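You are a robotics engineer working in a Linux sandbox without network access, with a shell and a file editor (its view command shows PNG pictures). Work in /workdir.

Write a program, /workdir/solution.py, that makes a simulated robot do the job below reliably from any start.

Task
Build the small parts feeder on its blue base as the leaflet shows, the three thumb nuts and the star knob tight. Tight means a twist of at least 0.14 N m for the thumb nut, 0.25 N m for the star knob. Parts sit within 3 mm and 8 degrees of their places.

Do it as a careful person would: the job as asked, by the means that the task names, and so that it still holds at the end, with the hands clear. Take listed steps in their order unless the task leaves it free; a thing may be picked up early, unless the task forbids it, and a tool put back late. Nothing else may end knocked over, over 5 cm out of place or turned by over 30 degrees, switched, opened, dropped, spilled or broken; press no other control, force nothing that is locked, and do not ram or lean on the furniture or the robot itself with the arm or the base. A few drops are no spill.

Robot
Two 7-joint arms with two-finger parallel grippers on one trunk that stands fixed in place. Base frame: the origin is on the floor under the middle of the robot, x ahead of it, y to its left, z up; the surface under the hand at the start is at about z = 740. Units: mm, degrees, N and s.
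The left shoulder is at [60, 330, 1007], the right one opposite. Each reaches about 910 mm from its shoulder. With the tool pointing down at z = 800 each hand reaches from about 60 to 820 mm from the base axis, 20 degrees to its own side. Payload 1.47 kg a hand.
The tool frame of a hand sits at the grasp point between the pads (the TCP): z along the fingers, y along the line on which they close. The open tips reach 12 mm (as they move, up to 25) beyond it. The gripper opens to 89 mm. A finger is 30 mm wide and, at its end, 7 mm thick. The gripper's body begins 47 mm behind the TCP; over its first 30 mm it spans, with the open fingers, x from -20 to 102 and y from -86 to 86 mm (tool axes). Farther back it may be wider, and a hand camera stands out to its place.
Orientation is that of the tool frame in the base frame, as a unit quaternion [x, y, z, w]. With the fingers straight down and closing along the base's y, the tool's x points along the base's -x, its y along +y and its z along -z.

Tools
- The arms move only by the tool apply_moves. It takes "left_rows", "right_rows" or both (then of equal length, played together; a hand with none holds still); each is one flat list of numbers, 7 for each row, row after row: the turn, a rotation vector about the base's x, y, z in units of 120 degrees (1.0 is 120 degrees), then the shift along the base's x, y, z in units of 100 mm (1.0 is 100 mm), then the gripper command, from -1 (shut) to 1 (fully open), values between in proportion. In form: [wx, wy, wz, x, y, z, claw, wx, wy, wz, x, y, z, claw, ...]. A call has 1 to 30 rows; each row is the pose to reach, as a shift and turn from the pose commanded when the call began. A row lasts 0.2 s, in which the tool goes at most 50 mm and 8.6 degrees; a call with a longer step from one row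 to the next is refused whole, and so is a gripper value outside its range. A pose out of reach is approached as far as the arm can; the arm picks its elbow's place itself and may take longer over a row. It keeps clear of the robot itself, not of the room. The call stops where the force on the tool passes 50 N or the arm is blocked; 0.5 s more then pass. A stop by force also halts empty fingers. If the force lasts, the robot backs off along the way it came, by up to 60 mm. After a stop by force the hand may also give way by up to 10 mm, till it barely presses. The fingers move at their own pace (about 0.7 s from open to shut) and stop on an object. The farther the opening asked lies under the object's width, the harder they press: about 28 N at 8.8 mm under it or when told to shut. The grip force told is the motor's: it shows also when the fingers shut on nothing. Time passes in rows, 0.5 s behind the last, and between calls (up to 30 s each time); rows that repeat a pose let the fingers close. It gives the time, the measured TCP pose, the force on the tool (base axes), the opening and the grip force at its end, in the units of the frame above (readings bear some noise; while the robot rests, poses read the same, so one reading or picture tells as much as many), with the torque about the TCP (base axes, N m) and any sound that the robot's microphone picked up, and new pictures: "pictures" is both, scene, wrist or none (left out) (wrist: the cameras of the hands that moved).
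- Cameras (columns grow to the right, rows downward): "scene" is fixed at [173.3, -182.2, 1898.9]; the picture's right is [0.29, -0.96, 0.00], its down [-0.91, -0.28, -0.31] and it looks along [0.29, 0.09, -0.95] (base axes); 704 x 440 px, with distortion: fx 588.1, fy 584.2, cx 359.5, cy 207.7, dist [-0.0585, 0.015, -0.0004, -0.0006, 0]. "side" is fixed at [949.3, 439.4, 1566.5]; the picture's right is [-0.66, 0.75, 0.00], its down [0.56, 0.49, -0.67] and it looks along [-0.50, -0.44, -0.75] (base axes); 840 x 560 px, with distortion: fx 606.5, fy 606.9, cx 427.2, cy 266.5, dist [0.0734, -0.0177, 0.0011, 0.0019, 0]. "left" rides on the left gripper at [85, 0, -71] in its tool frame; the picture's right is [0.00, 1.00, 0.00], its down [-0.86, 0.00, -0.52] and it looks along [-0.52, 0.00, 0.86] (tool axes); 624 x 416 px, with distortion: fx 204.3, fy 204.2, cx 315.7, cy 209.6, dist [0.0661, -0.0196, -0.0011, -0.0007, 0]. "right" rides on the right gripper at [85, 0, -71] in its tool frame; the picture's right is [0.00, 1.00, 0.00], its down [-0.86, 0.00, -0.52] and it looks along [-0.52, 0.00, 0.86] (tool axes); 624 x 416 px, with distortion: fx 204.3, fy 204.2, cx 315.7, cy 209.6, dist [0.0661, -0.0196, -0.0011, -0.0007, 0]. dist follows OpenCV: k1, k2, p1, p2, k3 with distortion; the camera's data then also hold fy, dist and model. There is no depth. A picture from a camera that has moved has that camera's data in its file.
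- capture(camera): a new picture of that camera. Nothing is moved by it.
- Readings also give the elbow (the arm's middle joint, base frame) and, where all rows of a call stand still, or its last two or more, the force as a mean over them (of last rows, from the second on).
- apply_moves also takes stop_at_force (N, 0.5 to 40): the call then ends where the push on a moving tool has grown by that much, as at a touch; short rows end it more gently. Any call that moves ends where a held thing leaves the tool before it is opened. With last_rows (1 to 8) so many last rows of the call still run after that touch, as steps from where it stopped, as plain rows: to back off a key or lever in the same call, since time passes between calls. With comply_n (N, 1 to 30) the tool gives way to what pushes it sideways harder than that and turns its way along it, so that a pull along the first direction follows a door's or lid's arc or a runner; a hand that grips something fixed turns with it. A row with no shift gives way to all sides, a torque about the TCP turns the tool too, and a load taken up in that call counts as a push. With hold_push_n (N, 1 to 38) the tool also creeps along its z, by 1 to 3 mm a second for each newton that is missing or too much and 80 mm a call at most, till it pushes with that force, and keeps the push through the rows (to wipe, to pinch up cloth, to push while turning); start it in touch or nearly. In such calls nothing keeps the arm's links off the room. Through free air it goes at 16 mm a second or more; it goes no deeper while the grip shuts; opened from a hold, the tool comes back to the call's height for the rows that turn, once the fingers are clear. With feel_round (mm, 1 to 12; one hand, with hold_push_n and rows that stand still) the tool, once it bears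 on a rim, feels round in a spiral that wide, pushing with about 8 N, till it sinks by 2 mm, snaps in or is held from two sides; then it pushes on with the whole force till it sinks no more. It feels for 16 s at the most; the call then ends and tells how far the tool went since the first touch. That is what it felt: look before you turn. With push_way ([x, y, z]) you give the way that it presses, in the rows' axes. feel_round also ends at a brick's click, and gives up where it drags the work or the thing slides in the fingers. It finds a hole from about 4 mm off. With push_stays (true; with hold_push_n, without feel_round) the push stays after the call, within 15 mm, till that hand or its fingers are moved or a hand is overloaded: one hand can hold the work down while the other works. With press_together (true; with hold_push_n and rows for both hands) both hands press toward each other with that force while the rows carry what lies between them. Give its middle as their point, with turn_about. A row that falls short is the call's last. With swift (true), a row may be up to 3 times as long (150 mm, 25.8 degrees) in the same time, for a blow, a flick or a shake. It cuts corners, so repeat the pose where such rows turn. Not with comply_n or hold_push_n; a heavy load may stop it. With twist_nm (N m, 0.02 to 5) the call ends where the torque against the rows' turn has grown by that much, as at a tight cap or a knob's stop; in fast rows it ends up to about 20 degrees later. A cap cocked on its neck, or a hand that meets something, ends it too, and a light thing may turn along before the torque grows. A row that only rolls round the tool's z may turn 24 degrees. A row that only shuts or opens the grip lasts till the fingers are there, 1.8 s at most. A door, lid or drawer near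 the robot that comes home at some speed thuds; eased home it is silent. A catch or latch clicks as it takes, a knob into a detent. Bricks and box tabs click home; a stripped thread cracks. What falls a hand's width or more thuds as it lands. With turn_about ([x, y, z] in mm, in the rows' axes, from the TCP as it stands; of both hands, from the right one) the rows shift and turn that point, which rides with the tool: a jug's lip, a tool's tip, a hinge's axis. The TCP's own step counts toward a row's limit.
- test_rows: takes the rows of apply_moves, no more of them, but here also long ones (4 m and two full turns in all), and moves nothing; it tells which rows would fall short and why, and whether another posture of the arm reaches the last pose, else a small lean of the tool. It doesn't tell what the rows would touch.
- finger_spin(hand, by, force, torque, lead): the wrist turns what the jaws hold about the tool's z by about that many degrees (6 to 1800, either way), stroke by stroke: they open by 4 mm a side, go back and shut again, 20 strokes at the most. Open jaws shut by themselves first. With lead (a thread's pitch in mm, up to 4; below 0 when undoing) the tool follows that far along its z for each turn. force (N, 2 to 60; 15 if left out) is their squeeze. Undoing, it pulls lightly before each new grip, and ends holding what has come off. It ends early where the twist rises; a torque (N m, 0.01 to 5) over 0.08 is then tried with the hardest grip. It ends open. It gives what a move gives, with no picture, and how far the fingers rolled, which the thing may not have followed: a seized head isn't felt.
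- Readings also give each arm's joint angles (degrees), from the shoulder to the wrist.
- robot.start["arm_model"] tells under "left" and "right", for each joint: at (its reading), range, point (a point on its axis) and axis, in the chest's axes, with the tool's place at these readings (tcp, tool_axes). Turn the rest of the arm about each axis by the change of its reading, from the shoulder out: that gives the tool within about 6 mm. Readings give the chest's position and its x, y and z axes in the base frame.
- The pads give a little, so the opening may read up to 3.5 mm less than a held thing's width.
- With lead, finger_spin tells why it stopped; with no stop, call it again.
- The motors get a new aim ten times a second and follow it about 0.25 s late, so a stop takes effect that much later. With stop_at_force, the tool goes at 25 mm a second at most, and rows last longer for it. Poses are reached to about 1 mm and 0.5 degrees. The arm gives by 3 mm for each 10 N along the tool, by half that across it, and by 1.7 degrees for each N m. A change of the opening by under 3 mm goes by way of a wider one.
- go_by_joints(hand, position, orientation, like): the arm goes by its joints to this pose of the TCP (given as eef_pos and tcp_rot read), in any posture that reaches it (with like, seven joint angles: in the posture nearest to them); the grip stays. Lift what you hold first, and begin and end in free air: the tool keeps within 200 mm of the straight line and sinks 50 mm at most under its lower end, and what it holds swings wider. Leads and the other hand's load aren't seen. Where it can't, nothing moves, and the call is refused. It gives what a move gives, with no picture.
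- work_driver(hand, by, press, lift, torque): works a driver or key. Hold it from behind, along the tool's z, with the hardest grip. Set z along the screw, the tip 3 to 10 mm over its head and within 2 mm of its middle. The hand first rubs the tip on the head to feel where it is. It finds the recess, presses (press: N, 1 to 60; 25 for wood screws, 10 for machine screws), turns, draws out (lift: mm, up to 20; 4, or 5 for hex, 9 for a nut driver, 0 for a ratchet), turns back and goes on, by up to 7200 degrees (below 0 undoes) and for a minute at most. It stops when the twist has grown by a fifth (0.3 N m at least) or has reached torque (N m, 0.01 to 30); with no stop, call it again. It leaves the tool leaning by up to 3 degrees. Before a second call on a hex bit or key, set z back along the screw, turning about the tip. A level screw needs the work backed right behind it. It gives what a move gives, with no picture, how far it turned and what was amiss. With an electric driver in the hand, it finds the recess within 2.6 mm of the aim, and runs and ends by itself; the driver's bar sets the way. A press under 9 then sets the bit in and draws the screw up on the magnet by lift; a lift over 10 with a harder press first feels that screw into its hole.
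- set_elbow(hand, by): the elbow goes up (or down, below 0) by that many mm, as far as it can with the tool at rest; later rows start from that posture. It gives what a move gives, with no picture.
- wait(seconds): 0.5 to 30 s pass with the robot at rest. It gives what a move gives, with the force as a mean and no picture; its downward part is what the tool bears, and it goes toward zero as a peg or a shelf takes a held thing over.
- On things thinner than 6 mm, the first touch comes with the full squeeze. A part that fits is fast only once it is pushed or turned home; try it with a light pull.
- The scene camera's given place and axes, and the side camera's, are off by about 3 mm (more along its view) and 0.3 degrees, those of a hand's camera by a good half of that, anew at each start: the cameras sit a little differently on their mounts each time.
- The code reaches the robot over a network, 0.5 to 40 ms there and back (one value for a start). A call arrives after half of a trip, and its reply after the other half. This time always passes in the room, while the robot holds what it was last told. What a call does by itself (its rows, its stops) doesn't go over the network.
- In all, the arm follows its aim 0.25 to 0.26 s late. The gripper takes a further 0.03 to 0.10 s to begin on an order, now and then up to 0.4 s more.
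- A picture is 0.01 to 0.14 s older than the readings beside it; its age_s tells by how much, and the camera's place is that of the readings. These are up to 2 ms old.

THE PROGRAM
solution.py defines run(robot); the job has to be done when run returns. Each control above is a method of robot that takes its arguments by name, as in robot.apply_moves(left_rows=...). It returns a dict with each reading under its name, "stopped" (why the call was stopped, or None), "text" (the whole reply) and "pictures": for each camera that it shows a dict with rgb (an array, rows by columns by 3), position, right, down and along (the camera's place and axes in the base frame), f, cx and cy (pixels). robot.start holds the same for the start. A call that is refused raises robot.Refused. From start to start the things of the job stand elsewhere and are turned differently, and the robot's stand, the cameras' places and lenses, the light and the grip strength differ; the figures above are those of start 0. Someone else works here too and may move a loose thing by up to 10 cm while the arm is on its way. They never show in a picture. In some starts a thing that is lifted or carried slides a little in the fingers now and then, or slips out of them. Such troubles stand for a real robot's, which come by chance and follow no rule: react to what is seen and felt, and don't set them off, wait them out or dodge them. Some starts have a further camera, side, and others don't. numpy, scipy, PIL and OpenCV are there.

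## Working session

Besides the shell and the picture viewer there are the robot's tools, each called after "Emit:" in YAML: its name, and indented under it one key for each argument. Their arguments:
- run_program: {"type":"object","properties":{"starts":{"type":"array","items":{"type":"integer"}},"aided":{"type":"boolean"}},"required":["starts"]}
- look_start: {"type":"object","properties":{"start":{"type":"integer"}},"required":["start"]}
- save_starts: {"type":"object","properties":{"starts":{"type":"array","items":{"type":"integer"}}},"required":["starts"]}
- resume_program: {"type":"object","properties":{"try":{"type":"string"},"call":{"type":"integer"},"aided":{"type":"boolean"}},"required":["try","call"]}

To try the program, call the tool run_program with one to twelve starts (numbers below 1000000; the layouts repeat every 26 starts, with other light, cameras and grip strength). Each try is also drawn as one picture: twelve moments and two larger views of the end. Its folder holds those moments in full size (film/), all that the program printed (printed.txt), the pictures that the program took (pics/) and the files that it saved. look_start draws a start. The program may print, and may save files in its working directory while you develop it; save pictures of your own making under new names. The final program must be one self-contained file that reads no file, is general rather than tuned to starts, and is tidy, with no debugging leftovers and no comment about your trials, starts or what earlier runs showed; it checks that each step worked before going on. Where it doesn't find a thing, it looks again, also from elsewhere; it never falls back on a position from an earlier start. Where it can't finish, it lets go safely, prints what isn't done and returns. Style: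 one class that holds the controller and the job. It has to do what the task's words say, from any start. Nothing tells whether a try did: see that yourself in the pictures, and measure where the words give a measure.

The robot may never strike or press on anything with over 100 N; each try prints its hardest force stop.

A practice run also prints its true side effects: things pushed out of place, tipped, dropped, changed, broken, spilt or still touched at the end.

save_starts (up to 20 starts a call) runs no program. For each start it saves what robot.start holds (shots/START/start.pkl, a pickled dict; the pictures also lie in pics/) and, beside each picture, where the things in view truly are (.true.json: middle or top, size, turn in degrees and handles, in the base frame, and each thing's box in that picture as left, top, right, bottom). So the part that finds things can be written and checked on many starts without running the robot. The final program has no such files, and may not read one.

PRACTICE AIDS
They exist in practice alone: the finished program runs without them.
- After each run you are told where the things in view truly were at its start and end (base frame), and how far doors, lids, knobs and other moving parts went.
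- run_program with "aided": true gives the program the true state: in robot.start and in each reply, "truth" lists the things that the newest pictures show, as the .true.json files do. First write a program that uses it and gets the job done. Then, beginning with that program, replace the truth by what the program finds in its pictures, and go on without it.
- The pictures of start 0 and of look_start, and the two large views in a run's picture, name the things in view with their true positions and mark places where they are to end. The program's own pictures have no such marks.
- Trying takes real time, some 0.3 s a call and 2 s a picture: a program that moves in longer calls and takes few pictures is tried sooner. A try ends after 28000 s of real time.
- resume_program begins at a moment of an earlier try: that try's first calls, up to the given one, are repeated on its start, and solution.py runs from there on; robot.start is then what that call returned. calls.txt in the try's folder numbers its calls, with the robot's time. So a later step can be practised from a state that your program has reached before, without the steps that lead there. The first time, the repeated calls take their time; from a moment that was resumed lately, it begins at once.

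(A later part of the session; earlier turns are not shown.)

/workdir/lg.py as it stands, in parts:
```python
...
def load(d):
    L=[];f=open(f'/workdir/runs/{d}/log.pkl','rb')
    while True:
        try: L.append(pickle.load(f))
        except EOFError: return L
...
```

```bash
cd /workdir && cat src/m_motion.py src/o_plan.py dev_tail.py build.py
```

```text
    # ------------------------------------------------------------ moving

    def note(self, reply):
        """Take in a reply's readings. A thing that has left the hand interrupts the work."""
        self.reading.update(reply)
        if self.held and ("left the tool" in str(reply["stopped"]) or not self.holding(self.held.grip)):
            thing, self.held, self.aim[self.hand] = self.held, None, self.tool()
            self.lose(thing, self.tool() @ thing.grasp)
            raise InterruptedError(f"the {thing.name} slipped out")
        return reply

    def holding(self, grip):
        return max(grip.width - 4, 1.2) < self.opening() < grip.width + 5

    def tool(self, hand=None):
        """The measured pose of a TCP, by default the working hand's."""
        hand = hand or self.hand
        return frame(Rotation.from_quat(self.reading[f"{hand}_tcp_rot"]).as_matrix(), self.reading[f"{hand}_eef_pos"])

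    def joints(self, hand=None):
        return np.array(self.reading[f"{hand or self.hand}_joint angles"])

    def opening(self, hand=None):
        return float(np.clip(self.reading[f"{hand or self.hand}_opening"], 0, OPEN))

    def send(self, path, **options):
        """Play a list of tool poses. True if nothing stopped it."""
        hand = self.hand
        for first in range(0, len(path), 30):
            rows = [[*step[3:] / 120, *step[:3] / 100, 2 * self.claw[hand] / OPEN - 1]
                    for step in (difference(goal, self.aim[hand]) for goal in path[first:first + 30])]
            reply = self.note(self.robot.apply_moves(**{f"{hand}_rows": np.ravel(rows).tolist()}, **options))
            self.aim[hand] = path[first:first + 30][-1]
            if reply["stopped"] or "hold_push_n" in options or "comply_n" in options:
                self.aim[hand] = self.tool()
            if reply["stopped"]:
                return False
        return True

    def glide(self, goal, step=30, **options):
        """Move the tool along a straight line, so many mm a row. True if nothing stopped it."""
        start = self.aim[self.hand]
        change = difference(goal, start)
        count = int(max(norm(change[:3]) / step, norm(change[3:]) / 8)) + 1
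        return self.send([between(start, goal, (i + 1) / count) for i in range(count)], **options)

    def shift(self, way, step=30, **options):
        return self.glide(shifted(self.aim[self.hand], way), step, **options)

    def stay(self, rows=1, **options):
        return self.send([self.aim[self.hand]] * rows, **options)

    def set_claw(self, opening):
        self.claw[self.hand] = float(np.clip(opening, 0, OPEN))
        self.stay()

    def roll_to(self, goal, step, **options):
        """Let the fingers open or shut, then roll the tool to a pose, so many degrees a row. True if nothing stopped it."""
        start = self.aim[self.hand]
        angle = bearing(goal[:3, :2].T @ start[:3, 0])
        rolls = np.linspace(angle - np.clip(angle, -6, 6), 0, int(abs(angle) / step) + 2)
        try:
            return self.send([start] + [goal @ pose(yaw=roll) for roll in rolls], **options)
        except self.robot.Refused:
            self.stay()
            return self.glide(goal, **options)

    def settle(self, goal, tolerance):
        """Correct the tool's place until it reads as at the goal; the joints stick a little."""
        for _ in range(3):
            error = goal[:3, 3] - self.tool()[:3, 3]
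            if norm(error) > tolerance and norm(self.reading[f"{self.hand}_wrist_force"]) < 6:
                self.shift(np.clip(0.7 * error, -3, 3))

    def swing_to(self, goal, joints):
        """Go to a pose by the joints, or else straight if it is near. True if the hand got there."""
        try:
            reply = self.note(self.robot.go_by_joints(
                hand=self.hand, position=goal[:3, 3].tolist(), like=joints.tolist(),
                orientation=Rotation.from_matrix(goal[:3, :3]).as_quat().tolist()))
        except self.robot.Refused:
            return np.abs(joints - self.joints()).max() < 25 and self.glide(goal, 10)
        self.aim[self.hand] = self.tool() if reply["stopped"] else goal
        return not reply["stopped"]

    # ------------------------------------------------------------ keeping clear

    def solids(self, *but):
        """The solids of all known things that are not in the hand, but for those given."""
        return [s for thing in self.others(*but) for s in moved(thing.model.solids, thing.pose)]

    def others(self, *but):
        return [thing for thing in self.things if not thing.lost and not any(thing is other for other in (self.held, *but))]

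    def cloud(self, *but):
        """A search tree of points on those things."""
        return cKDTree(np.vstack([np.zeros((1, 3))] + [apply(thing.pose, thing.model.cloud) for thing in self.others(*but)]))

    def load_balls(self):
        """Balls that cover the working hand and what it holds, in the tool frame."""
        balls = hand_balls(self.opening())
        if not self.held:
            return balls
        points = apply(self.held.grasp, self.held.model.cloud)
        points = points[np.unique(points // 12, axis=0, return_index=True)[1]]
        return np.vstack([balls, np.c_[points, np.full(len(points), 7)]])

    def room(self, joints, balls, cloud):
        """The least distance of the working arm, with those balls on its tool, from everything else."""
        bends, tool = skeleton(self.hand, joints)
        load, arm = np.c_[apply(tool, balls[:, :3]), balls[:, 3]], arm_balls(bends)
        other = arm_balls(skeleton(OTHER[self.hand], self.joints(OTHER[self.hand]))[0])
        own = np.vstack([load, arm])
        nearest = np.minimum(cloud.query(own[:, :3], distance_upper_bound=150)[0], own[:, 2] - FLOOR)
        return min(least_gap(np.vstack([load, arm[-5:]]), np.vstack([TRUNK, other])), (nearest - own[:, 3]).min())

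    def free_way(self, start, end, balls, cloud):
        """Whether the joints can go evenly from one posture to another."""
        count = int(np.abs(end - start) @ (12, 10, 8, 9, 4, 5, 2) / 18) + 3
        way = np.linspace(start, end, count)
        tips = np.array([skeleton(self.hand, joints)[1][:3, 3] for joints in way])
        if norm(tips - np.linspace(tips[0], tips[-1], count)).max() > 170 or tips[:, 2].min() < tips[[0, -1], 2].min() - 40:
            return False
        margins = np.minimum(*(self.room(way[end], balls, cloud) - 2 + 0.1 * norm(tips - tips[end]) for end in (0, -1)))
        return all(self.room(joints, balls, cloud) >= min(margin, 15) for joints, margin in zip(way[1:-1], margins[1:]))

    def routes(self, goal):
        """Lists of poses that lead to a goal, the short ones first."""
        here, side = self.aim[self.hand], -SIDE[self.hand]
        top = max(here[2, 3], goal[2, 3])

        def above(place, height, back=0):
            return shifted(place, (*unit(SHOULDER[self.hand] - place[:3, 3])[:2] * back, height - place[2, 3]))

        yield [goal]
        for lift, back in ((20, 0), (70, 0), (70, 50), (140, 0), (140, 80)):
            first, second = above(here, top + lift, back), above(goal, top + lift, back)
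            yield from ([first, goal], [second, goal], [above(between(here, goal, 0.5), top + lift, back), goal], [first, second, goal])
        for home in (facing_out(380, 250 * side, 1060), facing_out(450, 330 * side, 1120, 30), PARK[self.hand]):
            first, second = above(here, here[2, 3] + 90, 40), above(goal, goal[2, 3] + 90, 40)
            yield from ([home, goal], [first, home, goal], [home, second, goal], [first, home, second, goal])

    def free_route(self, goal, balls, cloud):
        """The poses and postures of the shortest free route to a goal, or None."""
        for route in self.routes(goal) if posture(self.hand, goal) is not None else ():
            way = [self.joints()] + [posture(self.hand, place) for place in route]
            if all(joints is not None for joints in way) and all(self.free_way(*leg, balls, cloud) for leg in zip(way, way[1:])):
                return list(zip(route, way[1:]))
        return None

    def travel(self, goal, tries=3):
        """Go to a pose through free air, if need be from a little higher. True if the hand got there."""
        balls, cloud = self.load_balls(), self.cloud()
        for left in reversed(range(tries)):
            route = self.free_route(goal, balls, cloud)
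            if route and all(self.swing_to(*stop) for stop in route):
                return True
            if route or left:
                self.shift((0, 0, 30), stop_at_force=15)
        return False

    def hover_over(self, place):
        """The lowest pose over another at which the hand and its load are in free air."""
        balls, cloud = self.load_balls(), self.cloud()
        best = (-np.inf, raised(place, 30))
        for height in range(30, 260, 12):
            joints = posture(self.hand, raised(place, height))
            room = -np.inf if joints is None else self.room(joints, balls, cloud)
            if room > min(best[0] + 3, 14):
                best = room, raised(place, height)
            if room > 14:
                break
        return best[1]

    def rise(self):
        self.glide(self.hover_over(self.aim[self.hand]))

    def use(self, hand):
        """Let a hand do the work from now on, with the other one out of the way."""
        if hand != self.hand:
            self.park()
            self.hand = hand

    def park(self):
        if norm(self.aim[self.hand][:3, 3] - PARK[self.hand][:3, 3]) > 5 and not self.travel(PARK[self.hand]):
            raise RuntimeError(f"the {self.hand} hand finds no free way back")

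    # ------------------------------------------------------------ planning

    def effort(self, hand, tool, grip, cloud):
        """What it costs a hand to work at a pose, and how wide it may open there; None if it cannot."""
        tips = lowest_tip(tool, grip.width)
        joints = posture(hand, tool) if lowest_corner(tool) > TABLE + 6 and tips > TABLE + 0.45 else None
        ready = tool @ pose(z=-BACK_OFF)
        if joints is None or posture(hand, ready) is None or posture(hand, raised(ready, 70)) is None:
            return None
        arm = arm_balls(skeleton(hand, joints)[0])
        if (np.minimum(cloud.query(arm[:, :3])[0], arm[:, 2] - TABLE) - arm[:, 3]).min() < 5:
            return None
        balls = hand_balls(OPEN)
        from_trunk = least_gap(np.vstack([np.c_[apply(tool, balls[:, :3]), balls[:, 3]], arm[-5:]]), TRUNK)
        if from_trunk < 10:
            return None
        failed = sum(name == hand and norm(difference(tool, place)) < 20 for name, place in self.failures)
        cost = strain(joints) / 2 + 1 / (0.5 + tips - TABLE) + max(40 - from_trunk, 0) / 5 + 5 * failed
        points, options = apply(inverse(tool), cloud.data[norm(cloud.data - apply(tool, (0, 0, -90))) < 200]), []
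        back = np.array([0, 0, BACK_OFF])
        passed = np.vstack([points + way for way in (0, back / 2, back, back - 25 * tool[2, :3], back - 60 * tool[2, :3])])
        shut = finger_room(grip.width, points)
        for gap in (7, 4, 2.5) if shut > 0.4 else ():
            room = min(shut, finger_room(grip.width + 2 * gap, passed))
            if room > 0.4:
                options.append((cost + 4 / (0.5 + room) + 4 / gap, grip.width + 2 * gap))
            if room > min(3, shut - 0.1):
                break
        return Record(cost=min(options)[0], opening=min(options)[1], joints=joints, tool=tool, failed=failed) if options else None

    def pickups(self, thing, grip, cloud):
        """The ways to take a thing by a grip, one for each hand that can."""
        tool, own = thing.pose @ grip.pose, apply(inverse(grip.pose), thing.model.cloud)
        for hand in HANDS if workable(tool) else ():
            take = self.effort(hand, tool, grip, cloud)
            if take and min(finger_room(take.opening, np.vstack([own, own + (0, 0, BACK_OFF)])), finger_room(grip.width + 7, own)) > 0.5:
                cost = grip.cost + take.cost + 6 * abs(tool[2, 1]) + 0.7 * (hand != self.hand)
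                yield Record(hand=hand, grip=grip, take=take, cost=cost)

    def plan_fit(self, thing, seat, *but):
        """The best way to take a thing straight to its seat, or None."""
        cloud, known, best = self.cloud(thing, *but), {}, None
        short = 0 if PARTS[thing.name].thread else PARTS[thing.name].short
        for grip in sorted((grip for grip in PARTS[thing.name].grips if grip.fits), key=lambda grip: grip.cost):
            if best and grip.cost > best.grip.cost and grip.cost + 4 > best.cost:
                break
            for move, place in itertools.product(self.pickups(thing, grip, cloud), alike(thing.model, seat)):
                tool = raised(place, short) @ grip.pose
                key = (move.hand, *tool.round(1).ravel())
                if key not in known:
                    known[key] = self.effort(move.hand, tool, grip, cloud)
                best = cheaper(best, move, known[key], place, True)
        return best

    def free_spots(self, thing, cloud, hand):
        """Bare places on the table for a hand to put a thing, in reach of the hand nearest to the base; and their costs."""
        grid = grid_over(self.area + np.outer((1, -1), (1, 1)) * (35 + thing.model.radius / 2), 10, TABLE).reshape(-1, 3)
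        room = cKDTree(cloud.data[:, :2]).query(grid[:, :2])[0] - 0.9 * thing.model.radius
        builder = min(HANDS, key=lambda name: norm(SHOULDER[name] - self.base.pose[:3, 3]))
        own, other = (norm((grid - SHOULDER[name])[:, :2]) for name in (hand, builder))
        costs = 120 / np.maximum(room, 1) + (norm(grid - thing.pose[:3, 3]) + norm(grid - self.base.pose[:3, 3])) / 400
        edge = np.abs(grid[:, None, :2] - self.area).min((1, 2))
        costs += np.maximum(own - 680, 0) / 30 + np.maximum(other - 620, 0) / 30 + np.maximum(160 - edge, 0) / 25
        usable = np.flatnonzero((room > 12) & (np.minimum(own, other) > 280) & (own < 830) & (other < 690))
        spots = []
        for index in usable[np.argsort(costs[usable])]:
            if len(spots) < 14 and all(norm(grid[index] - spot) > 60 for spot, _ in spots):
                spots.append((grid[index], costs[index]))
        return spots

    def releases(self, thing, as_it_lies):
        """Grips with poses over the origin in which they can let a thing go, and their costs, the cheapest
        first. These leave it upright or nearer to that, or else as it lies now."""
        now, flat, found = lean(thing.pose), flattened(thing.pose), []
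        for grip in (grip for grip in PARTS[thing.name].grips if workable(thing.pose @ grip.pose)):
            turns = [(pose(pitch=tilt * sign) @ pose(yaw=-grip.yaw), tilt % 90 / 10 + 20 * (tilt > 45))
                     for tilt in PARTS[thing.name].leans for sign in (1, -1) if tilt == 0 < sign or 0 < tilt < now - 40]
            for place, cost in [(flat, 0)] if as_it_lies else turns:
                tool = place @ grip.pose
                if workable(tool):
                    rest = 0.5 - lowest(thing.model, place)
                    height = max(rest, 1.5 - lowest_tip(tool, grip.width), 7 - lowest_corner(tool))
                    cost += (height - rest) / 1.5 + 2 * (2 + tool[2, 2] + (thing.pose @ grip.pose)[2, 2])
                    found += [(cost, grip, raised(place, height))] * int(height < rest + 6)
        return sorted(found, key=lambda release: release[0] + release[1].cost)

    def plan_rest(self, thing, *but):
        """The best way to put a thing on a free spot, or None. If it cannot be raised from
        where it lies, it is moved and turned so that it can."""
        cloud, best = self.cloud(thing, *but), None
        spots = {hand: self.free_spots(thing, cloud, hand) for hand in HANDS}

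        @functools.cache
        def leads_on(x, y, yaw):
            there = new_thing(thing.name, pose(x, y, yaw=yaw) @ flattened(thing.pose), 0)
            there.pose = raised(there.pose, TABLE - lowest(thing.model, there.pose))
            return any(move.cost < 12 for _, grip, _ in self.releases(there, False) for move in self.pickups(there, grip, cloud))

        for as_it_lies in (False, True)[:1 + int(lean(thing.pose) > 9)]:
            for cost, grip, place in [] if best else self.releases(thing, as_it_lies):
                if best and cost + grip.cost + 8 > best.cost:
                    break
                for move in self.pickups(thing, grip, cloud):
                    for (spot, toll), yaw in itertools.product(spots[move.hand], ROUND):
                        promising = best is None or cost + move.cost + toll + 2.5 < best.cost
                        if promising and (not as_it_lies or leads_on(*spot[:2], yaw)):
                            goal = pose(*spot, yaw=yaw) @ place
                            best = cheaper(best, move, self.effort(move.hand, goal @ grip.pose, grip, cloud), goal, False, cost + toll)
        return best
# ---- development recorder
import re, pickle, time, traceback, copy, os
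LIMIT = 2300
np.set_printoptions(suppress=True, precision=2, linewidth=200)
LOG = []; TRACE = []; CUR = {}
def say(*a):
    b = CUR.get('b'); t = b.reading['t'] if b else 0
    TRACE.append(f"{t:7.1f} #{len(LOG)} " + ' '.join(str(x) for x in a)); flush()
def flush():
    open('trace.txt', 'w').write('\n'.join(TRACE) + '\n')
def brief(T): return f"[{T[0,3]:.1f} {T[1,3]:.1f} {T[2,3]:.1f} y{bearing(T[:,0]):.1f} t{lean(T):.1f}]"
def state(b):
    return dict(things=[{k: (next((i for i, x in enumerate(STEPS) if x is v), None) if k == 'step' else v) for k, v in vars(t).items() if k != 'model'} for t in b.things], mounts=dict(b.mounts), tints=dict(b.tints), hand=b.hand,
                held=next((i for i, t in enumerate(b.things) if t is b.held), None), area=b.area, failures=list(b.failures), aim=dict(b.aim), claw=dict(b.claw),
                reading={k: v for k, v in b.reading.items() if k not in ('pictures', 'arm_model', 'truth')})
class Rec:
    def __init__(s, r): s.r = r; s.start = r.start; s.Refused = r.Refused; s.truth = {}
    def __getattr__(s, n):
        def f(**k):
            if CUR['b'].reading['t'] > LIMIT or os.path.exists('/workdir/STOP'): raise KeyError('dev limit')
            try: r = getattr(s.r, n)(**k)
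            except s.Refused as e:
                say('REFUSED', n, e); raise
            e = dict(n=n, k=k, r={a: v for a, v in r.items() if a != 'pictures'})
            if n == 'capture':
                p = dict(r['pictures'][k['camera']]); p['png'] = cv2.imencode('.png', p.pop('rgb'))[1]; e['pic'] = p; e['state'] = state(CUR['b'])
                s.last = r.get('truth') or []
            LOG.append(n)
            with open('log.pkl', 'ab') as fh: pickle.dump(e, fh)
            opts = ' '.join(f'{a}={v}' for a, v in k.items() if a in ('stop_at_force', 'hold_push_n', 'comply_n', 'twist_nm'))
            if n != 'capture':
                b = CUR['b']; h = b.hand; s.now = r.get('truth') or []
                sound = [l for l in r['text'].split('\n') if 'sound' in l or 'heard' in l or 'rolled' in l or 'stops so far' in l]
                if r.get('stopped') or 'twist_nm' in k or 'hold_push_n' in k or 'thud' in r['text'] or 'click' in r['text'] or 'crack' in r['text']:
                    why = re.sub(r'; the commanded.*|in row|the force on the tool|\(.*? hand\)| as was asked', '', str(r.get('stopped') or ''))
                    say('  ', n[:6], opts, r[h + '_eef_pos'], 'F', r[h + '_wrist_force'], 'o', r[h + '_opening'], (f"T{r[h + '_ft_torque'][2]} g{r[h + '_grip_force']} j{r[h + '_joint angles'][6]} {near(r, h)}" if 'twist_nm' in k else ''), why, ' '.join(sound), inhand(b, r))
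            return r
        return f
def near(r, h):
    L = r.get('truth') or []
    if not L: return ''
    x = min(L, key=lambda x: norm(np.array(r[h + '_eef_pos']) - x['centre']) + 99 * (x['name'].split()[-1] not in ('nut', 'knob')))
    return f"{x['centre']} y{x['yaw']} base{[(t['centre'][:2], t['yaw']) for t in L if t['name'].endswith('base')]}"
def inhand(b, r):
    t = b.held; L = [x for x in r.get('truth') or [] if t and x['name'].endswith(t.name)]
    if not L: return ''
    h = b.hand; P = frame(Rotation.from_quat(r[h + '_tcp_rot']).as_matrix(), r[h + '_eef_pos']) @ t.grasp
    c = apply(P, t.model.centre); x = min(L, key=lambda x: norm(c - x['centre']))
    return f"held d{(c - x['centre']).round(1)} t{lean(P):.0f}/{x['tilt']}"
def vs_truth(t):
    L = [x for x in getattr(CUR['b'].robot, 'last', []) if x['name'].endswith(t.name)]
    if not L: return ''
    c = apply(t.pose, t.model.centre); x = min(L, key=lambda x: norm(c - x['centre']))
    return f"truth d{(c - x['centre']).round(1)} y{x['yaw']} t{x['tilt']}"
def hook(name, after):
    f = getattr(FeederBuilder, name, None)
    if f is None: return
    def g(self, *a, **k):
        c = time.process_time(); CUR['grasp'] = self.held and self.held.grasp; r = f(self, *a, **k)
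        try: m = after(self, r, *a)
        except Exception as e: m = 'HOOK ' + repr(e)
        if m is not None: say(name, m, f'({time.process_time() - c:.1f}s)')
        return r
    setattr(FeederBuilder, name, g)
def mv(m): return 'None' if not m else f"{m.hand} c{m.cost:.1f} w{m.grip.width} take{brief(m.take.tool)} o{m.take.opening:.0f} leave{brief(m.leave.tool)} o{m.leave.opening:.0f} goal{brief(m.goal)}"
hook('spot', lambda b, r, n, *a: n + ' ' + '; '.join(f'q{t.quality:.2f}{brief(t.pose)}' for t in r))
hook('calibrate', lambda b, r, *a: f"{len(r)} views base{brief(b.base.pose)} " + ' '.join(f'{c}{difference(m, np.eye(4)).round(2)}' for c, m in b.mounts.items()))
hook('inspect', lambda b, r, t, *a: f'{t.name} {b.hand} {len(r)}v q{t.quality:.2f}{"LOST" * int(t.lost)}{brief(t.pose)} {vs_truth(t)}')
hook('audit', lambda b, r, *a: ' '.join(t.name for t in b.things if t.lost) or None)
hook('plan', lambda b, r, t, *a: f'{t.name} {"FIT" if r and r.fits else "REST"} {mv(r)}')
hook('pick', lambda b, r, t, *a: f"{t.name} {r} o{b.opening():.1f} g{b.reading[b.hand + '_grip_force']} F{b.reading[b.hand + '_wrist_force']} {inhand(b, b.reading)}")
hook('sight', lambda b, r, *a: f"{difference(b.held.grasp @ pose(*b.held.grip.point), CUR['grasp'] @ pose(*b.held.grip.point)).round(1)} o{b.opening():.1f} {inhand(b, b.reading)}")
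hook('travel', lambda b, r, g, *a: None if r else 'FAILED ' + brief(g))
hook('insert', lambda b, r, g, c: f"{r} at{difference(b.tool() @ b.held.grasp, g).round(1)} {inhand(b, b.reading)}")
hook('lose', lambda b, r, t, *a: t.name + brief(t.pose))
hook('tighten', lambda b, r, *a: str(r))
hook('free_roll', lambda b, r, *a: str(r))
hook('set_down', lambda b, r, *a: str(r))
hook('gone', lambda b, r, t, *a: t.name if r else None)
hook('seated', lambda b, r, t, st: f"{t.name} {r} q{t.quality:.2f} off{CUR['off'].round(1)} {vs_truth(t)}" + ' ====' * r)
_seated = FeederBuilder.seated
def seated(b, t, st):
    CUR['off'] = difference(t.pose, nearest_alike(t.model, b.named(st.carrier)[0].pose @ st.seat, t.pose)); return _seated(b, t, st)
FeederBuilder.seated = seated
def run(robot):
    b = CUR['b'] = FeederBuilder(Rec(robot))
    try: b.build()
    except Exception: say(traceback.format_exc()); print(traceback.format_exc()[-300:])
    say('END'); flush(); import resource; print('t', b.reading['t'], 'cpu', round(time.process_time()), 'MB', resource.getrusage(0).ru_maxrss // 1024)
import sys,glob
src=''.join(open(f).read() for f in sorted(glob.glob('/workdir/src/*.py')))
if len(sys.argv)>1 and sys.argv[1]=='final': open('/workdir/solution.py','w').write(src)
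else:
    open('/workdir/lib.py','w').write(src)
    open('/workdir/solution.py','w').write(src+'\n\n'+open('/workdir/dev_tail.py').read()+(open(sys.argv[1]).read() if len(sys.argv)>1 else ''))
print(src.count('\n'),'lines')
```

```bash
cd /workdir && grep -l finger_spin runs/*/calls.txt | head; grep -n finger_spin *.py src_old*/*.py | cut -c1-220 | head -20; ls runs; cat resume.py; cat exp_curve.py | head -60
```

```text
runs/009_start1/calls.txt
runs/011_start0/calls.txt
runs/011_start12/calls.txt
runs/011_start13/calls.txt
runs/011_start14/calls.txt
runs/011_start2/calls.txt
runs/011_start4/calls.txt
runs/011_start7/calls.txt
runs/013_start4/calls.txt
mock.py:34:    def finger_spin(s,hand,**k):
src_old1/p_work.py:84:                reply = self.note(self.robot.finger_spin(hand=self.hand, by=1800, force=15, torque=part.twist, lead=part.lead))
src_old2/p_work.py:84:                reply = self.note(self.robot.finger_spin(hand=self.hand, by=1800, force=15, torque=part.twist, lead=part.lead))
src_old3/p_work.py:116:            why = self.note(self.robot.finger_spin(hand=self.hand, by=1800, force=15, torque=1.45 * tight, lead=lead))["stopped"] or ""
003_start0
004_start0
005_start0
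006_start26
006_start27
006_start28
006_start29
007_start31
007_start34
007_start36
007_start37
007_start40
007_start41
007_start42
007_start43
007_start44
007_start45
007_start49
007_start50
008_start0
008_start1
008_start12
008_start17
008_start4
008_start7
009_start1
010_start1
011_start0
011_start12
011_start13
011_start14
011_start19
011_start2
011_start4
011_start7
012_start13
012_start21
012_start27
012_start4
012_start6
012_start8
013_start4
014_start11
014_start12
014_start25
014_start3
014_start4
014_start5
014_start6
014_start8
015_start0
015_start14
015_start16
015_start17
015_start19
015_start22
015_start23
015_start24
016_start22
017_start22
# python3 resume.py RUN INDEX [extra.py]: dev solution.py that restores the state logged at that capture (resume at call INDEX+1)
import subprocess,sys,base64,zlib,pickle
subprocess.run(['python3','/workdir/build.py'])
from lg import *
L=load(sys.argv[1]);i=int(sys.argv[2]);st=L[i]['state']
if os.environ.get('MOUNTS'): st['mounts']=pickle.load(open(os.environ['MOUNTS'],'rb'))
blob=base64.b64encode(zlib.compress(pickle.dumps(st))).decode()
open('/workdir/solution.py','a').write(f'''
import base64, zlib
STATE = pickle.loads(zlib.decompress(base64.b64decode("{blob}")))
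def restore(robot):
    rec = Rec(robot); rec.start = dict(STATE['reading'], pictures=STATE['mounts'])
    b = CUR['b'] = FeederBuilder(rec)
    for k, v in STATE.items():
        if k not in ('things', 'held', 'reading'): setattr(b, k, v)
    b.things = [Record(**t, model=SHAPES[t['name']]) for t in STATE['things']]
    for t in b.things: t.step = None if t.step is None else STEPS[t.step]
    b.base = b.things[0]; b.held = None if STATE['held'] is None else b.things[STATE['held']]
    return b
def run(robot):
    b = restore(robot)
    try: main(b)
    except Exception: say(traceback.format_exc()); print(traceback.format_exc()[-600:])
    say('END')
def main(b):
    b.survey = lambda: None; b.build()
'''+(open(sys.argv[3]).read() if len(sys.argv)>3 else ''))
print('resume at call',i+1)
def main(b):
    b.reading.update({k: v for k, v in b.robot.r.start.items() if k != 'pictures'})
    b.held = None; b.aim[b.hand] = b.tool(); h = b.hand
    b.claw[h] = 27; b.stay()
    yaw = bearing(b.tool()[:3, 1]) - 90
    tool = pose(614.2, -87.0, 872, yaw=yaw) @ DOWN
    b.swing_to(tool, b.joints())
    def log(tag):
        r = b.reading; L = [x for x in r['truth'] if x['name'].endswith('nut') and x['centre'][2] > 840][0]
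        say(tag, 'j', r[h + '_joint angles'][6], 'nut', L['yaw'], 'T', r[h + '_ft_torque'][2], 'F', r[h + '_wrist_force'])
    log('open'); b.set_claw(0); log('shut')
    a = 0
    def go(to, step):
        nonlocal a
        n = int(abs(to - a) / step + .99)
        b.send([tool @ pose(yaw=x) for x in np.linspace(a, to, n + 1)[1:]] + [tool @ pose(yaw=to)] * 3); a = to; log(f'at {to}')
    for to in (-3, -6, -10, -15, -25, -40, -30, -24, -20, -16, -12, -9, -6, -3, 0, 3, 6, 9, 12, 15, 20): go(to, 2)
    for _ in range(2): b.note(b.robot.wait(seconds=5)); log('wait')
    say(b.reading['text'])
    go(45, 1); go(70, 1); go(95, 1)
    b.set_claw(27); log('open'); b.note(b.robot.wait(seconds=5)); log('wait')
    b.set_claw(0); log('shut')
    for to in (93, 91, 89, 87, 85, 82, 79, 75, 70, 65, 60, 50): go(to, 2)
    b.set_claw(27)
    b.shift((0, 0, 20))
```

```bash
cd /workdir && sed -n 150,359p src/a_geometry.py
```

```text
        return []
    middle = points.mean(0)
    centres = np.array([s.place[:3, 3] for s in solids]) - middle
    share = np.clip(centres @ (eye - middle) / norm(eye - middle) ** 2, 0, 1)
    room = norm(centres - np.outer(share, eye - middle)) - (1 - 0.8 * share) * norm(points - middle).max()
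    return [s for s, left in zip(solids, room) if left < s.reach]


def hidden(solids, points, eye, shrink=0.25):
    """Which points the solids hide from the eye."""
    result, rays = np.zeros(len(points), bool), (points - eye).T + 1e-7
    for s in near_line(solids, points, eye):
        start, way = apply(s.back, eye)[:, None], s.back[:3, :3] @ rays
        if s.kind == "box":
            middle, half = -start / way, (s.size[:, None] - shrink) / np.abs(way)
            result |= np.maximum((middle - half).max(0), 0) < np.minimum((middle + half).min(0), 1)
        else:
            inner, outer, half, top = s.size
            middle, half = -start[2] / way[2], (half - shrink) / np.abs(way[2])
            enter, leave = np.maximum(middle - half, 0), np.minimum(middle + half, 1)
            a, b, c = way[0] ** 2 + way[1] ** 2, start[:2, 0] @ way[:2], (start[:2] ** 2).sum()
            near, first, last = ((a * t + 2 * b) * t + c for t in (np.minimum(np.maximum(-b / a, enter), leave), enter, leave))
            result |= ((enter < leave) & (near < (min(outer, top) - shrink) ** 2)
                       & (np.maximum(first, last) > (inner + shrink) ** 2 * (inner > 0)))
    return result


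def outline(s):
    """The edges of a solid as lines of points."""
    if s.kind == "ring":
        inner, outer, half, top = s.size
        circles = [(outer, -half), (top, half)] + [(inner, -half), (inner, half)] * int(inner > 0)
        return [polygon(r, z, place=s.place) for r, z in circles]
    x, y, z = s.size
    uprights = [apply(s.place, [(i, j, -z), (i, j, z)]) for i in (-x, x) for j in (-y, y)]
    return [rectangle(x, y, -z, s.place), rectangle(x, y, z, s.place)] + uprights


def middles(low, high, step):
    """Evenly spread values between two bounds, about a step apart, and their true spacing."""
    count = max(1, round((high - low) / step))
    return low + (np.arange(count) + 0.5) * (high - low) / count, (high - low) / count


def skin(s, step):
    """Rows of point, outward normal and area that cover a solid's surface."""
    rows = []
    if s.kind == "box":
        for k, side in itertools.product(range(3), (-1, 1)):
            i, j = (k + 1) % 3, (k + 2) % 3
            (us, du), (vs, dv) = (middles(-s.size[n], s.size[n], step) for n in (i, j))
            face = np.zeros((len(us) * len(vs), 7))
            face[:, [i, j]] = list(itertools.product(us, vs))
            face[:, k], face[:, 3 + k], face[:, 6] = side * s.size[k], side, du * dv
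            rows.append(face)
    else:
        inner, outer, half, top = s.size
        profile = np.array([(inner, -half), (outer, -half), (top, half), (inner, half), (inner, -half)])
        for a, b in zip(profile[:4 if inner else 3], profile[1:]):
            along = unit(b - a)
            lengths, width = middles(0, norm(b - a), step)
            for r, z in a + lengths[:, None] * along:
                angle, arc = middles(0, 2 * np.pi, min(step / r, 1))
                c, n, one = np.cos(angle), np.sin(angle), np.ones(len(angle))
                rows.append(np.c_[r * c, r * n, z * one, along[1] * c, along[1] * n,
                                  -along[0] * one, r * arc * width * one])
    rows = np.vstack(rows)
    return np.c_[apply(s.place, rows[:, :3]), rows[:, 3:6] @ s.place[:3, :3].T, rows[:, 6]]


def edge_rows(line, step, normal=(0, 0, 0), sideways=(0, 0, 0)):
    """Rows of point, direction and length along a line, and two vectors that tell when it is a silhouette."""
    rows = []
    for a, b in zip(line[:-1], line[1:]):
        lengths, length = middles(0, norm(b - a), step)
        rows += [(*(a + unit(b - a) * t), *unit(b - a), length, *normal, *sideways) for t in lengths]
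    return rows


def flank_rows(s, step):
    """Edge rows for the lines along a ring's outer wall, any of which may become its silhouette."""
    _, outer, half, top = s.size
    rows, count = [], int(12 + outer)
    for yaw in np.arange(count) * 360 / count:
        place = s.place @ pose(yaw=yaw)
        normal = place[:3, :3] @ (1, 0, (outer - top) / (2 * half))
        rows += edge_rows(apply(place, [(outer, 0, -half), (top, 0, half)]), step, normal,
                          place[:3, 1] * np.tan(np.pi / count))
    return rows


def shape(solids, lines=(), step=2.5, period=360, mark=None, holes=(), rests=(0,)):
    """A model: its solids, points on its edges and on its surface, the angle about z after which it looks
    the same (None for fixtures, which face the robot), the material by which it is spotted, the poses and
    radii of its dark holes, and the pitches at which it may rest on a level surface."""
    drawn = [s for s in solids if s.drawn]
    edges = [row for line in [*lines, *(line for s in drawn for line in outline(s))] for row in edge_rows(line, step)]
    edges = np.array(edges + [row for s in drawn if s.kind == "ring" for row in flank_rows(s, step)])
    edges = edges[distance(solids, edges[:, :3]) > -0.3]
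    skins = [skin(s, step * 1.3) for s in solids]
    material = np.concatenate([[MATERIALS.index(s.material)] * len(rows) for s, rows in zip(solids, skins)])
    surface = np.c_[np.vstack(skins), material]
    surface = surface[distance(solids, surface[:, :3] + 0.3 * surface[:, 3:6]) > 0]
    corners = np.vstack([line for s in solids for line in outline(s)])
    centre = (corners.min(0) + corners.max(0)) / 2
    cloud = np.vstack([surface[:, :3], edges[norm(edges[:, 7:10]) == 0, :3], corners])
    return Record(solids=solids, edges=edges, surface=surface, cloud=cloud, corners=corners, centre=centre,
                  radius=norm(corners - centre).max(), period=period, mark=mark, holes=holes, rests=rests, aspects=None)


def unhidden(model, rows, eye, blockers, place):
    """The rows of a model whose points an eye (in the model's frame) sees past the model and the blockers."""
    rows = rows[~hidden(model.solids, rows[:, :3], eye)]
    return rows[~hidden(blockers, apply(place, rows[:, :3]), apply(place, eye))]


def seen_edges(model, eye, blockers=(), place=pose()):
    edges, way = model.edges, eye - model.edges[:, :3]
    return unhidden(model, edges[np.abs(dot(way, edges[:, 7:10])) <= np.abs(dot(way, edges[:, 10:]))], eye, blockers, place)


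def seen_surface(model, eye, blockers=(), place=pose()):
    surface = model.surface
    return unhidden(model, surface[dot(eye - surface[:, :3], surface[:, 3:6]) > 0], eye, blockers, place)


# ---------------------------------------------------------------- the parts

# Each material's mean colour features, the lower triangle of their spread, and its share of a picture.
COLOURS = {
    "teal": (-0.55, -0.78, 0.29, 0.26, 0.16, 0.18, -0.02, -0.023, 0.025, 5),
    "yellow": (-0.17, 0.12, -0.75, 0.24, 0.04, 0.05, 0, -0.17, 0.15, 0.5),
    "black": (-1.25, -0.5, 0.16, 0.36, 0.12, 0.11, -0.01, -0.045, 0.04, 2),
    "copper": (-0.88, 0.43, -0.56, 0.2, 0, 0.1, 0.05, -0.16, 0.07, 0.5),
    "steel": (-0.13, -0.2, 0.16, 0.34, 0.125, 0.065, -0.012, -0.032, 0.027, 4),
    "olive": (-0.4, -0.16, -0.34, 0.29, 0.1, 0.04, -0.01, -0.013, 0.06, 0.5),
    "brass": (-0.22, 0.09, -0.31, 0.25, 0.02, 0.055, 0.035, -0.06, 0.055, 0.5),
    "pale": (-0.12, -0.125, 0.105, 0.22, 0.06, 0.032, 0, -0.011, 0.016, 12),
    "white": (0.28, -0.04, 0.11, 0.15, 0.015, 0.018, 0, -0.005, 0.016, 1),
    "paper": (0.15, -0.045, 0.105, 0.2, 0.04, 0.02, 0, -0.005, 0.017, 3),
    "green": (-0.46, -1.0, -0.27, 0.26, 0.08, 0.28, 0.02, 0.07, 0.045, 0.5),
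    "blue": (-0.6, -0.88, 0.53, 0.27, 0.05, 0.28, 0, -0.08, 0.045, 0.5),
    "table": (-0.06, -0.025, 0, 0.22, 0.06, 0.022, 0, -0.003, 0.016, 40),
}
MATERIALS = list(COLOURS)
DOWN = pose(pitch=180)
THIRDS = [pose(yaw=a) for a in (0, 120, 240)]
POCKETS = [third @ pose(y=54) for third in THIRDS]
STUD = pose(x=7.2)
LUGS = {name: pose(yaw=a) @ pose(x=95) for name, a in (("light gate", 305), ("air jet", 235), ("track wiper", 180))}
LEAVES = pose(x=-1.5, z=34.6, pitch=20.5)
OUTLET = pose(yaw=10.5)
SHAPES = {
    "feeder base": shape(
        [ring(0, 86, (8, 22.9), "teal"), ring(0, 77.8, (22.9, 33.5), "teal"),
         box(19.6, (-92.7, -85), (8.5, 21.5), "yellow"), ring(0, 70, (0, 8), "black", drawn=False)],
        [rectangle(23.2, 19.3, 33.5)] + [rectangle(17.1, 12.1, 33.5, p) for p in POCKETS], step=5),
    "magnet coil": shape(
        [box(21.7, 17.7, (0, 12.3), "black"), box(17.2, 13.2, (12.3, 52), "copper"),
         box(19, 16, (52, 53.4), "black"), box(13, 10, (53.4, 65.7), "black")], step=3.5, period=180, mark="copper"),
    "spring pack": shape(
        [box(15.9, 10.9, (0, 16), "steel"), box(9.8, 10.9, (56.2, 70), "steel", STUD),
         ring(0, 2.9, (70, 88.8), "steel", STUD), box((2, 3.6), 10.1, 25, "olive", LEAVES),
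         box((-3.6, -2), 10.1, 25, "olive", LEAVES)], step=3.5, mark="olive"),
    "drive plate": shape(
        [ring(0, 71.6, (0, 7), "steel"), ring(0, 21, (7, 34.1), "steel"),
         ring(0, 12, (34.1, 38.3), "steel", drawn=False), ring(0, 4.9, (38.3, 74.5), "steel")],
        [polygon(14, 38.3, 6)] + [polygon(3.4, 7, place=p @ STUD) for p in POCKETS], step=5, period=120,
        holes=[(raised(p @ STUD, 7), 3.4) for p in POCKETS]),
    "thumb nut": shape(
        [ring(3, 9.55, (3.9, 14.8), "brass"), ring(3, 5.6, (0, 3.9), "brass")], step=1.8, period=0, mark="brass",
        holes=[(pose(z=14.8), 3), (DOWN, 3)], rests=(0, 43, 90, 180)),
    "drive cover": shape([ring(79.2, 82, (0, 87.8), "pale")], step=6, period=0),
    "feeder bowl": shape(
        [ring(77.8, 81, (0, 44.1), "steel", drawn=False), ring(13.5, 77.8, (0, 4.2), "steel", drawn=False),
         box((79, 113), 8.3, (34.5, 43.5), "steel", OUTLET)]
        + [box((-15, 10), 9, (21, 23.7), "steel", lug) for lug in LUGS.values()]
        + [box(4, 4, (23.7, 36.2), "steel", lug) for lug in LUGS.values()]
        + [box(2.5, 2.5, (36.2, 40), "steel", lug, drawn=False) for lug in LUGS.values()]
        + [box((66, 78), 14, (0, 4 + a / 11.3), "steel", pose(yaw=a), drawn=False) for a in range(40, 380, 20)],
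        [polygon(77.8, 44.1), polygon(81, 44.1), polygon(81, 0), polygon(14.4, 4.2, 6)]
        + [rectangle(2.5, 2.5, 40, lug) for lug in LUGS.values()], step=5),
    "centre cone": shape(
        [ring(0, 27.1, (0, 9.3), "white"), ring(5.3, 27.1, (9.3, 18), "white", top=14.6)], step=3, period=0, mark="white",
        rests=(0, 90, 145, 180)),
    "clamp washer": shape([ring(5.7, 13.9, (0, 3), "steel")], step=2, period=0),
    "star knob": shape(
        [ring(0, 9.6, (0, 17.3), "black"), ring(0, 15.5, (17.3, 29.3), "black", drawn=False)]
        + [ring(0, 6.8, (17.3, 29.3), "black", pose(yaw=a) @ pose(x=14)) for a in range(0, 360, 60)], period=60, mark="black"),
    "track wiper": shape(
        [box(9, 9, (0, 34), "green"), box((9, 27), 7, (26.3, 29), "steel"),
         box((25.4, 27), 7, (10, 26.3), "steel")], [rectangle(5.2, 5.2, 0)], mark="green"),
    "air jet": shape(
        [box(9, 9, (0, 34), "blue"), ring(0, 1.5, (0, 14.5), "copper", pose(9, 0, 28.1, pitch=90)),
         ring(0, 1.5, (0, 8.5), "copper", pose(23, -0.4, 28.1, yaw=-75, pitch=137))], [rectangle(5.2, 5.2, 0)], mark="blue"),
    "light gate": shape(
        [box(9, 9, (0, 34), "yellow"), box((9, 34.2), 4.4, (26.2, 33), "yellow"),
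         box((30.6, 34.2), 4.4, (15.3, 26.2), "yellow")], [rectangle(5.2, 5.2, 0)], mark="yellow"),
    "holders": shape(
        [box(40, (-40, 390), (0, 8), "pale"), box((74, 296.5), (-30, 45), (0, 8), "pale"),
         ring(0, 8, (8, 16), "pale", drawn=False), ring(0, 4.5, (16, 20), "pale", drawn=False)]
        + [box(x, y, (8, 13.5), "pale", pose(y=middle), drawn=False) for middle in (228, 290.5, 353)
           for x, y in (((-16.5, -12.5), 21.5), ((12.5, 16.5), 21.5), (12.5, (-21.5, -17.5)), (12.5, (17.5, 21.5)))]
        + [ring(0, 2.4, (8, 13), "pale", pose(y=y), drawn=False) for y in (56, 108, 160)]
        + [box(3.6, 3.6, (8, 15), "pale", pose(x=x), drawn=False) for x in (114, 184, 254)],
        step=6, period=None),
    "leaflet": shape(
        [box((0, 2), 211, (0, 301), "paper", pose(z=6, pitch=30)), box((3, 170), 211, (0, 5), "paper", drawn=False)],
        step=12, period=None),
}
```

```bash
cd /workdir && for r in 015_start14 015_start16 015_start23 015_start24 015_start22 015_start17 015_start0; do echo $r; grep -E "twist_nm=0\.(1[1-9]|2|3)" runs/$r/trace.txt | awk '{for(i=1;i<=NF;i++){if($i~/^twist_nm/)t=substr($i,10,5); if($i~/^T-?[0-9]/)T=$i; if($i~/^g[0-9]/)g=$i}; s=($0~/torque|twist grew|rose|grown/)?"*":""; printf "%s:%s:%s%s ", t,T,g,s} END{print ""}' | cut -c1-900; done; grep -E "twist_nm=0.1[1-9]" runs/015_start24/trace.txt | head -3; cat runs/017_start22/trace.txt | cut -c1-150 | head -50
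```

```text
015_start14
0.196:T-0.07:g27.9* 0.196:T0.11:g27.8 0.182:T-0.12:g28.4* 0.196:T0.07:g27.7 0.182:T-0.07:g27.9* 0.35:T-0.18:g28.0* 
015_start16
0.196:T0.09:g25.6 0.182:T0.11:g25.7 0.168:T0.14:g26.0 0.156:T0.11:g26.1 0.147:T-0.04:g25.8* 0.196:T0.05:g25.6 0.182:T0.11:g25.3 0.168:T0.11:g26.1 0.156:T0.05:g25.9 0.147:T-0.03:g25.8* 0.196:T0.1:g25.6 0.182:T0.06:g25.7 0.168:T0.01:g25.7 0.156:T0.08:g25.8 0.147:T-0.05:g26.3* 0.35:T-0.15:g25.8* 
015_start23
0.196:T0.1:g27.7 0.182:T0.12:g28.2 0.168:T-0.01:g28.4* 0.196:T0.14:g28.2 0.182:T0.07:g28.0 0.168:T-0.05:g28.1* 0.196:T0.08:g27.6 0.182:T0.11:g28.3 0.168:T0.14:g28.0 0.156:T-0.08:g27.7* 0.35:T-0.14:g27.9* 
015_start24
0.196:T-0.04:g28.6* 0.196:T-0.09:g27.7* 0.196:T-0.11:g28.1* 0.35:T-0.09:g27.5* 
015_start22
0.196:T0.07:g20.9 0.182:T0.1:g21.0 0.168:T0.09:g20.6 0.156:T0.12:g20.9 0.147:T0.13:g20.9 0.196:T0.08:g20.5 0.182:T0.07:g21.4 0.168:T0.14:g20.6 0.156:T0.12:g20.8 0.147:T0.12:g20.8 0.196:T0.08:g20.9 0.182:T0.1:g20.4 0.168:T0.1:g20.8 0.156:T0.12:g20.9 0.147:T-0.09:g21.0* 0.196:T0.07:g20.9 0.182:T0.08:g20.6 0.168:T0.08:g21.4 0.156:T0.09:g20.8 0.147:T0.1:g20.6 0.196:T0.09:g21.0 0.182:T0.04:g20.7 0.168:T0.09:g20.9 0.156:T0.13:g20.8 0.147:T0.02:g20.9 0.196:T0.03:g21.1 0.182:T0.11:g20.7 0.168:T0.09:g21.6 0.156:T0.02:g20.4 0.147:T0.11:g20.5 
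015_start17
0.196:T-0.04:g27.6* 0.196:T-0.1:g28.2* 
015_start0
0.196:T-0.05:g28.1* 0.196:T-0.08:g28.4* 
  568.0 #394    apply_ twist_nm=0.196 [413.0, -8.2, 872.1] F [-0.3, -0.6, 0.1] o 19.1 T-0.04 g28.6 j-3.4 [413.0, -8.0, 849.0] y1.0 base[([408.0, -65.0], 3.0)] stopped  7 : the torque grew by the amount asked  
  810.2 #542    apply_ twist_nm=0.196 [359.5, -85.4, 872.2] F [0.8, 0.5, -0.3] o 19.3 T-0.09 g27.7 j-142.0 [360.0, -85.0, 849.0] y6.0 base[([408.0, -65.0], 3.0)] stopped  5 : the torque grew by the amount asked  
  957.2 #621    apply_ twist_nm=0.196 [454.0, -93.2, 871.5] F [-0.3, -0.1, 0.0] o 19.2 T-0.11 g28.1 j47.7 [454.0, -93.0, 848.0] y-100.0 base[([408.0, -65.0], 3.0)] stopped  5 : the torque grew by the amount asked  
  573.3 #2 open j 61.7 nut 97.0 T 0.0 F [0.4, -0.1, -0.5]
  574.4 #3 shut j 61.7 nut 97.0 T -0.03 F [-0.2, 0.0, -0.1]
  576.0 #4 at -3 j 59.0 nut 100.0 T 0.0 F [0.1, 0.5, 1.5]
  577.5 #5 at -6 j 56.0 nut 103.0 T -0.06 F [0.2, 1.2, -0.2]
  579.0 #6 at -10 j 52.5 nut 106.0 T 0.0 F [0.3, -0.3, 0.7]
  580.8 #7 at -15 j 47.9 nut 111.0 T 0.01 F [0.3, -0.6, -0.5]
  582.9 #8 at -25 j 38.3 nut 122.0 T -0.05 F [-1.3, 1.7, 0.4]
  585.7 #9 at -40 j 24.1 nut 137.0 T 0.01 F [0.4, -0.3, -0.8]
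  587.8 #10 at -30 j 33.4 nut 127.0 T -0.04 F [-0.8, 0.6, 0.3]
  589.5 #11 at -24 j 39.3 nut 121.0 T -0.02 F [0.0, 0.2, 0.0]
  591.1 #12 at -20 j 42.9 nut 117.0 T 0.01 F [0.7, 0.0, 0.0]
  592.6 #13 at -16 j 46.7 nut 113.0 T 0.01 F [1.7, 1.3, -0.7]
  594.2 #14 at -12 j 50.4 nut 109.0 T 0.03 F [0.1, 0.0, 0.8]
  595.7 #15 at -9 j 53.1 nut 106.0 T 0.03 F [-1.5, -0.4, 2.8]
  597.3 #16 at -6 j 56.0 nut 103.0 T 0.03 F [-1.6, 0.3, 2.7]
  598.8 #17 at -3 j 58.7 nut 100.0 T 0.05 F [0.1, 0.2, -0.3]
  600.4 #18 at 0 j 61.8 nut 97.0 T 0.01 F [0.2, 0.6, -0.4]
  601.9 #19 at 3 j 64.3 nut 95.0 T 0.04 F [-0.2, 0.0, 2.0]
  603.4 #20 at 6 j 67.1 nut 94.0 T 0.05 F [-0.2, 0.4, 0.2]
  605.0 #21 at 9 j 70.0 nut 93.0 T 0.09 F [-0.4, 0.2, 1.5]
  606.5 #22 at 12 j 73.0 nut 93.0 T 0.07 F [0.9, -2.0, 0.2]
  608.1 #23 at 15 j 75.9 nut 93.0 T 0.06 F [-2.4, -2.2, 1.2]
  609.8 #24 at 20 j 80.6 nut 92.0 T 0.05 F [-1.2, -0.8, 3.0]
  615.4 #25 wait j 80.7 nut 92.0 T 0.03 F [0.1, -0.5, 3.5]
  620.9 #26 wait j 80.7 nut 92.0 T -0.01 F [0.7, -1.0, 2.0]
  620.9 #26 t: 620.9
left_eef_pos: [249.8, 519.9, 1050.0]
left_tcp_rot: [0.924, 0.383, 0.001, 0.0]
left_wrist_force: [-0.4, -1.4, 0.2]
left_mean force: [-0.01, -0.07, 0.05]
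left_ft_torque: [-0.02, -0.02, 0.0]
left_opening: 89.0
left_grip_force: 0.1
left_joint angles: [-44.5, -42.0, -0.4, 138.7, -0.2, 83.2, 0.3]
left_elbow: [-51.7, 216.6, 1261.2]
right_eef_pos: [613.9, -86.5, 872.2]
right_tcp_rot: [0.867, -0.498, 0.0, 0.002]
right_wrist_force: [0.7, -1.0, 2.0]
right_mean force: [-0.24, -0.6, 2.64]
right_ft_torque: [0.0, 0.04, -0.01]
right_opening: 19.3
right_grip_force: 21.1
right_joint angles: [29.8, 31.4, -7.7, 90.0, 4.6, 59.0, 80.7]
right_elbow: [234.2, -240.9, 1229.2]
chest position: [-0.2, 0.1, 1006.9]
chest axes: [[1.0, 0.0, 0.0001], [0.0, 1.0, 0.0], [-0.0001, 0.0, 1.0]]
  627.0 #27 at 45 j 104.0 nut 91.0 T 0.08 F [-0.1, -0.3, -0.7]
  633.2 #28 at 70 j 127.1 nut 86.0 T 0.05 F [-2.4, -3.2, 3.9]
  639.4 #29 at 95 j 150.3 nut 85.0 T 0.08 F [-2.9, 0.5, 1.4]
  640.3 #30 open j 150.2 nut 85.0 T 0.01 F [-0.3, 0.0, -0.5]
```

```bash
cd /workdir && cat lg.py | head -40; cat > q1.py <<'E'
from lg import *
for r in sys.argv[1:]:
    try: L=load(r)
    except Exception as e: print(r,e); continue
    g=[max(e['r'].get('left_grip_force',0),e['r'].get('right_grip_force',0)) for e in L]
    print(r,'max grip',max(g))
    for i,e in enumerate(L):
        if e['n']=='finger_spin':
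            t=[l for l in e['r']['text'].split('\n') if not l.startswith(('left_','right_','chest','t:'))]
            print(' ',i,e['k'],e['r']['t']-L[i-1]['r']['t'],t)
E
python3 q1.py 009_start1 011_start0 011_start12 011_start13 011_start14 011_start2 011_start4 011_start7 | cut -c1-520
```

```text
from lib import *
import pickle,sys,os,time
np.set_printoptions(suppress=True,precision=2,linewidth=200)
def brief(T): return f"[{T[0,3]:.1f} {T[1,3]:.1f} {T[2,3]:.1f} y{bearing(T[:,0]):.1f} t{lean(T):.1f}]"
def load(d):
    L=[];f=open(f'/workdir/runs/{d}/log.pkl','rb')
    while True:
        try: L.append(pickle.load(f))
        except EOFError: return L
def rgb(e): return cv2.imdecode(e['pic']['png'],1)
class R:
    Refused=KeyError
def builder(e,mounts=None):
    st=e['state'];r=R();r.start=dict(st['reading'],pictures={c:0 for c in st['mounts']})
    b=FeederBuilder(r)
    for k,v in st.items():
        if k not in('things','held','reading'): setattr(b,k,v)
    if mounts: b.mounts=mounts
    b.things=[Record(**t,model=SHAPES[t['name']]) for t in st['things']]
    for t in b.things:
        if getattr(t,'step',None) is not None: t.step=STEPS[t.step]
    b.base=b.things[0] if b.things else None;b.held=None if st['held'] is None else b.things[st['held']]
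    return b
def view(e,mounts=None,tints=None):
    b=builder(e,mounts);cam=e['k']['camera']
    b.robot.capture=lambda camera:dict(pictures={camera:dict(e['pic'],rgb=rgb(e))})
    v=b.picture(cam);raw=v.rgb
    v=develop(v,(tints or b.tints)[cam]);v.raw=raw;return v
def caps(L,a=0,b=10**9): return [i for i,e in enumerate(L) if e['n']=='capture' and a<=i<b]
def draw(v,items,centre=None,half=70,size=400,blockers=()):
    H,W=v.free.shape
    if centre is None: x0,y0,k=0,0,size/H;out=cv2.resize(v.raw,None,fx=k,fy=k,interpolation=cv2.INTER_CUBIC)
    else:
        c,r,d=project(v,np.array([centre],float));h=half*v.focal/d[0];x0,y0,k=c[0]-h,r[0]-h,size/2/h
        out=cv2.warpAffine(v.raw,np.array([[k,0,-k*(x0-.5)-.5],[0,k,-k*(y0-.5)-.5]]),(size,size),flags=cv2.INTER_CUBIC)
    for (m,P),col in zip(items,[(255,0,0),(0,255,0),(255,0,255),(0,255,255),(255,255,0)]*9):
        E=seen_edges(m,apply(inverse(P),v.pose[:3,3]),blockers,P)
        c,r,_=project(v,apply(P,E[:,:3]))
        for x,y in zip(c,r): cv2.circle(out,(int(((x-x0+.5)*k-.5)*16),int(((y-y0+.5)*k-.5)*16)),14,col,-1,cv2.LINE_AA,4)
    return out
009_start1 max grip 25.9Traceback (most recent call last):
  File "/workdir/q1.py", line 10, in <module>
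    print(' ',i,e['k'],e['r']['t']-L[i-1]['r']['t'],t)
                                   ~~~~~~~~~~~^^^^^
KeyError: 't'
```

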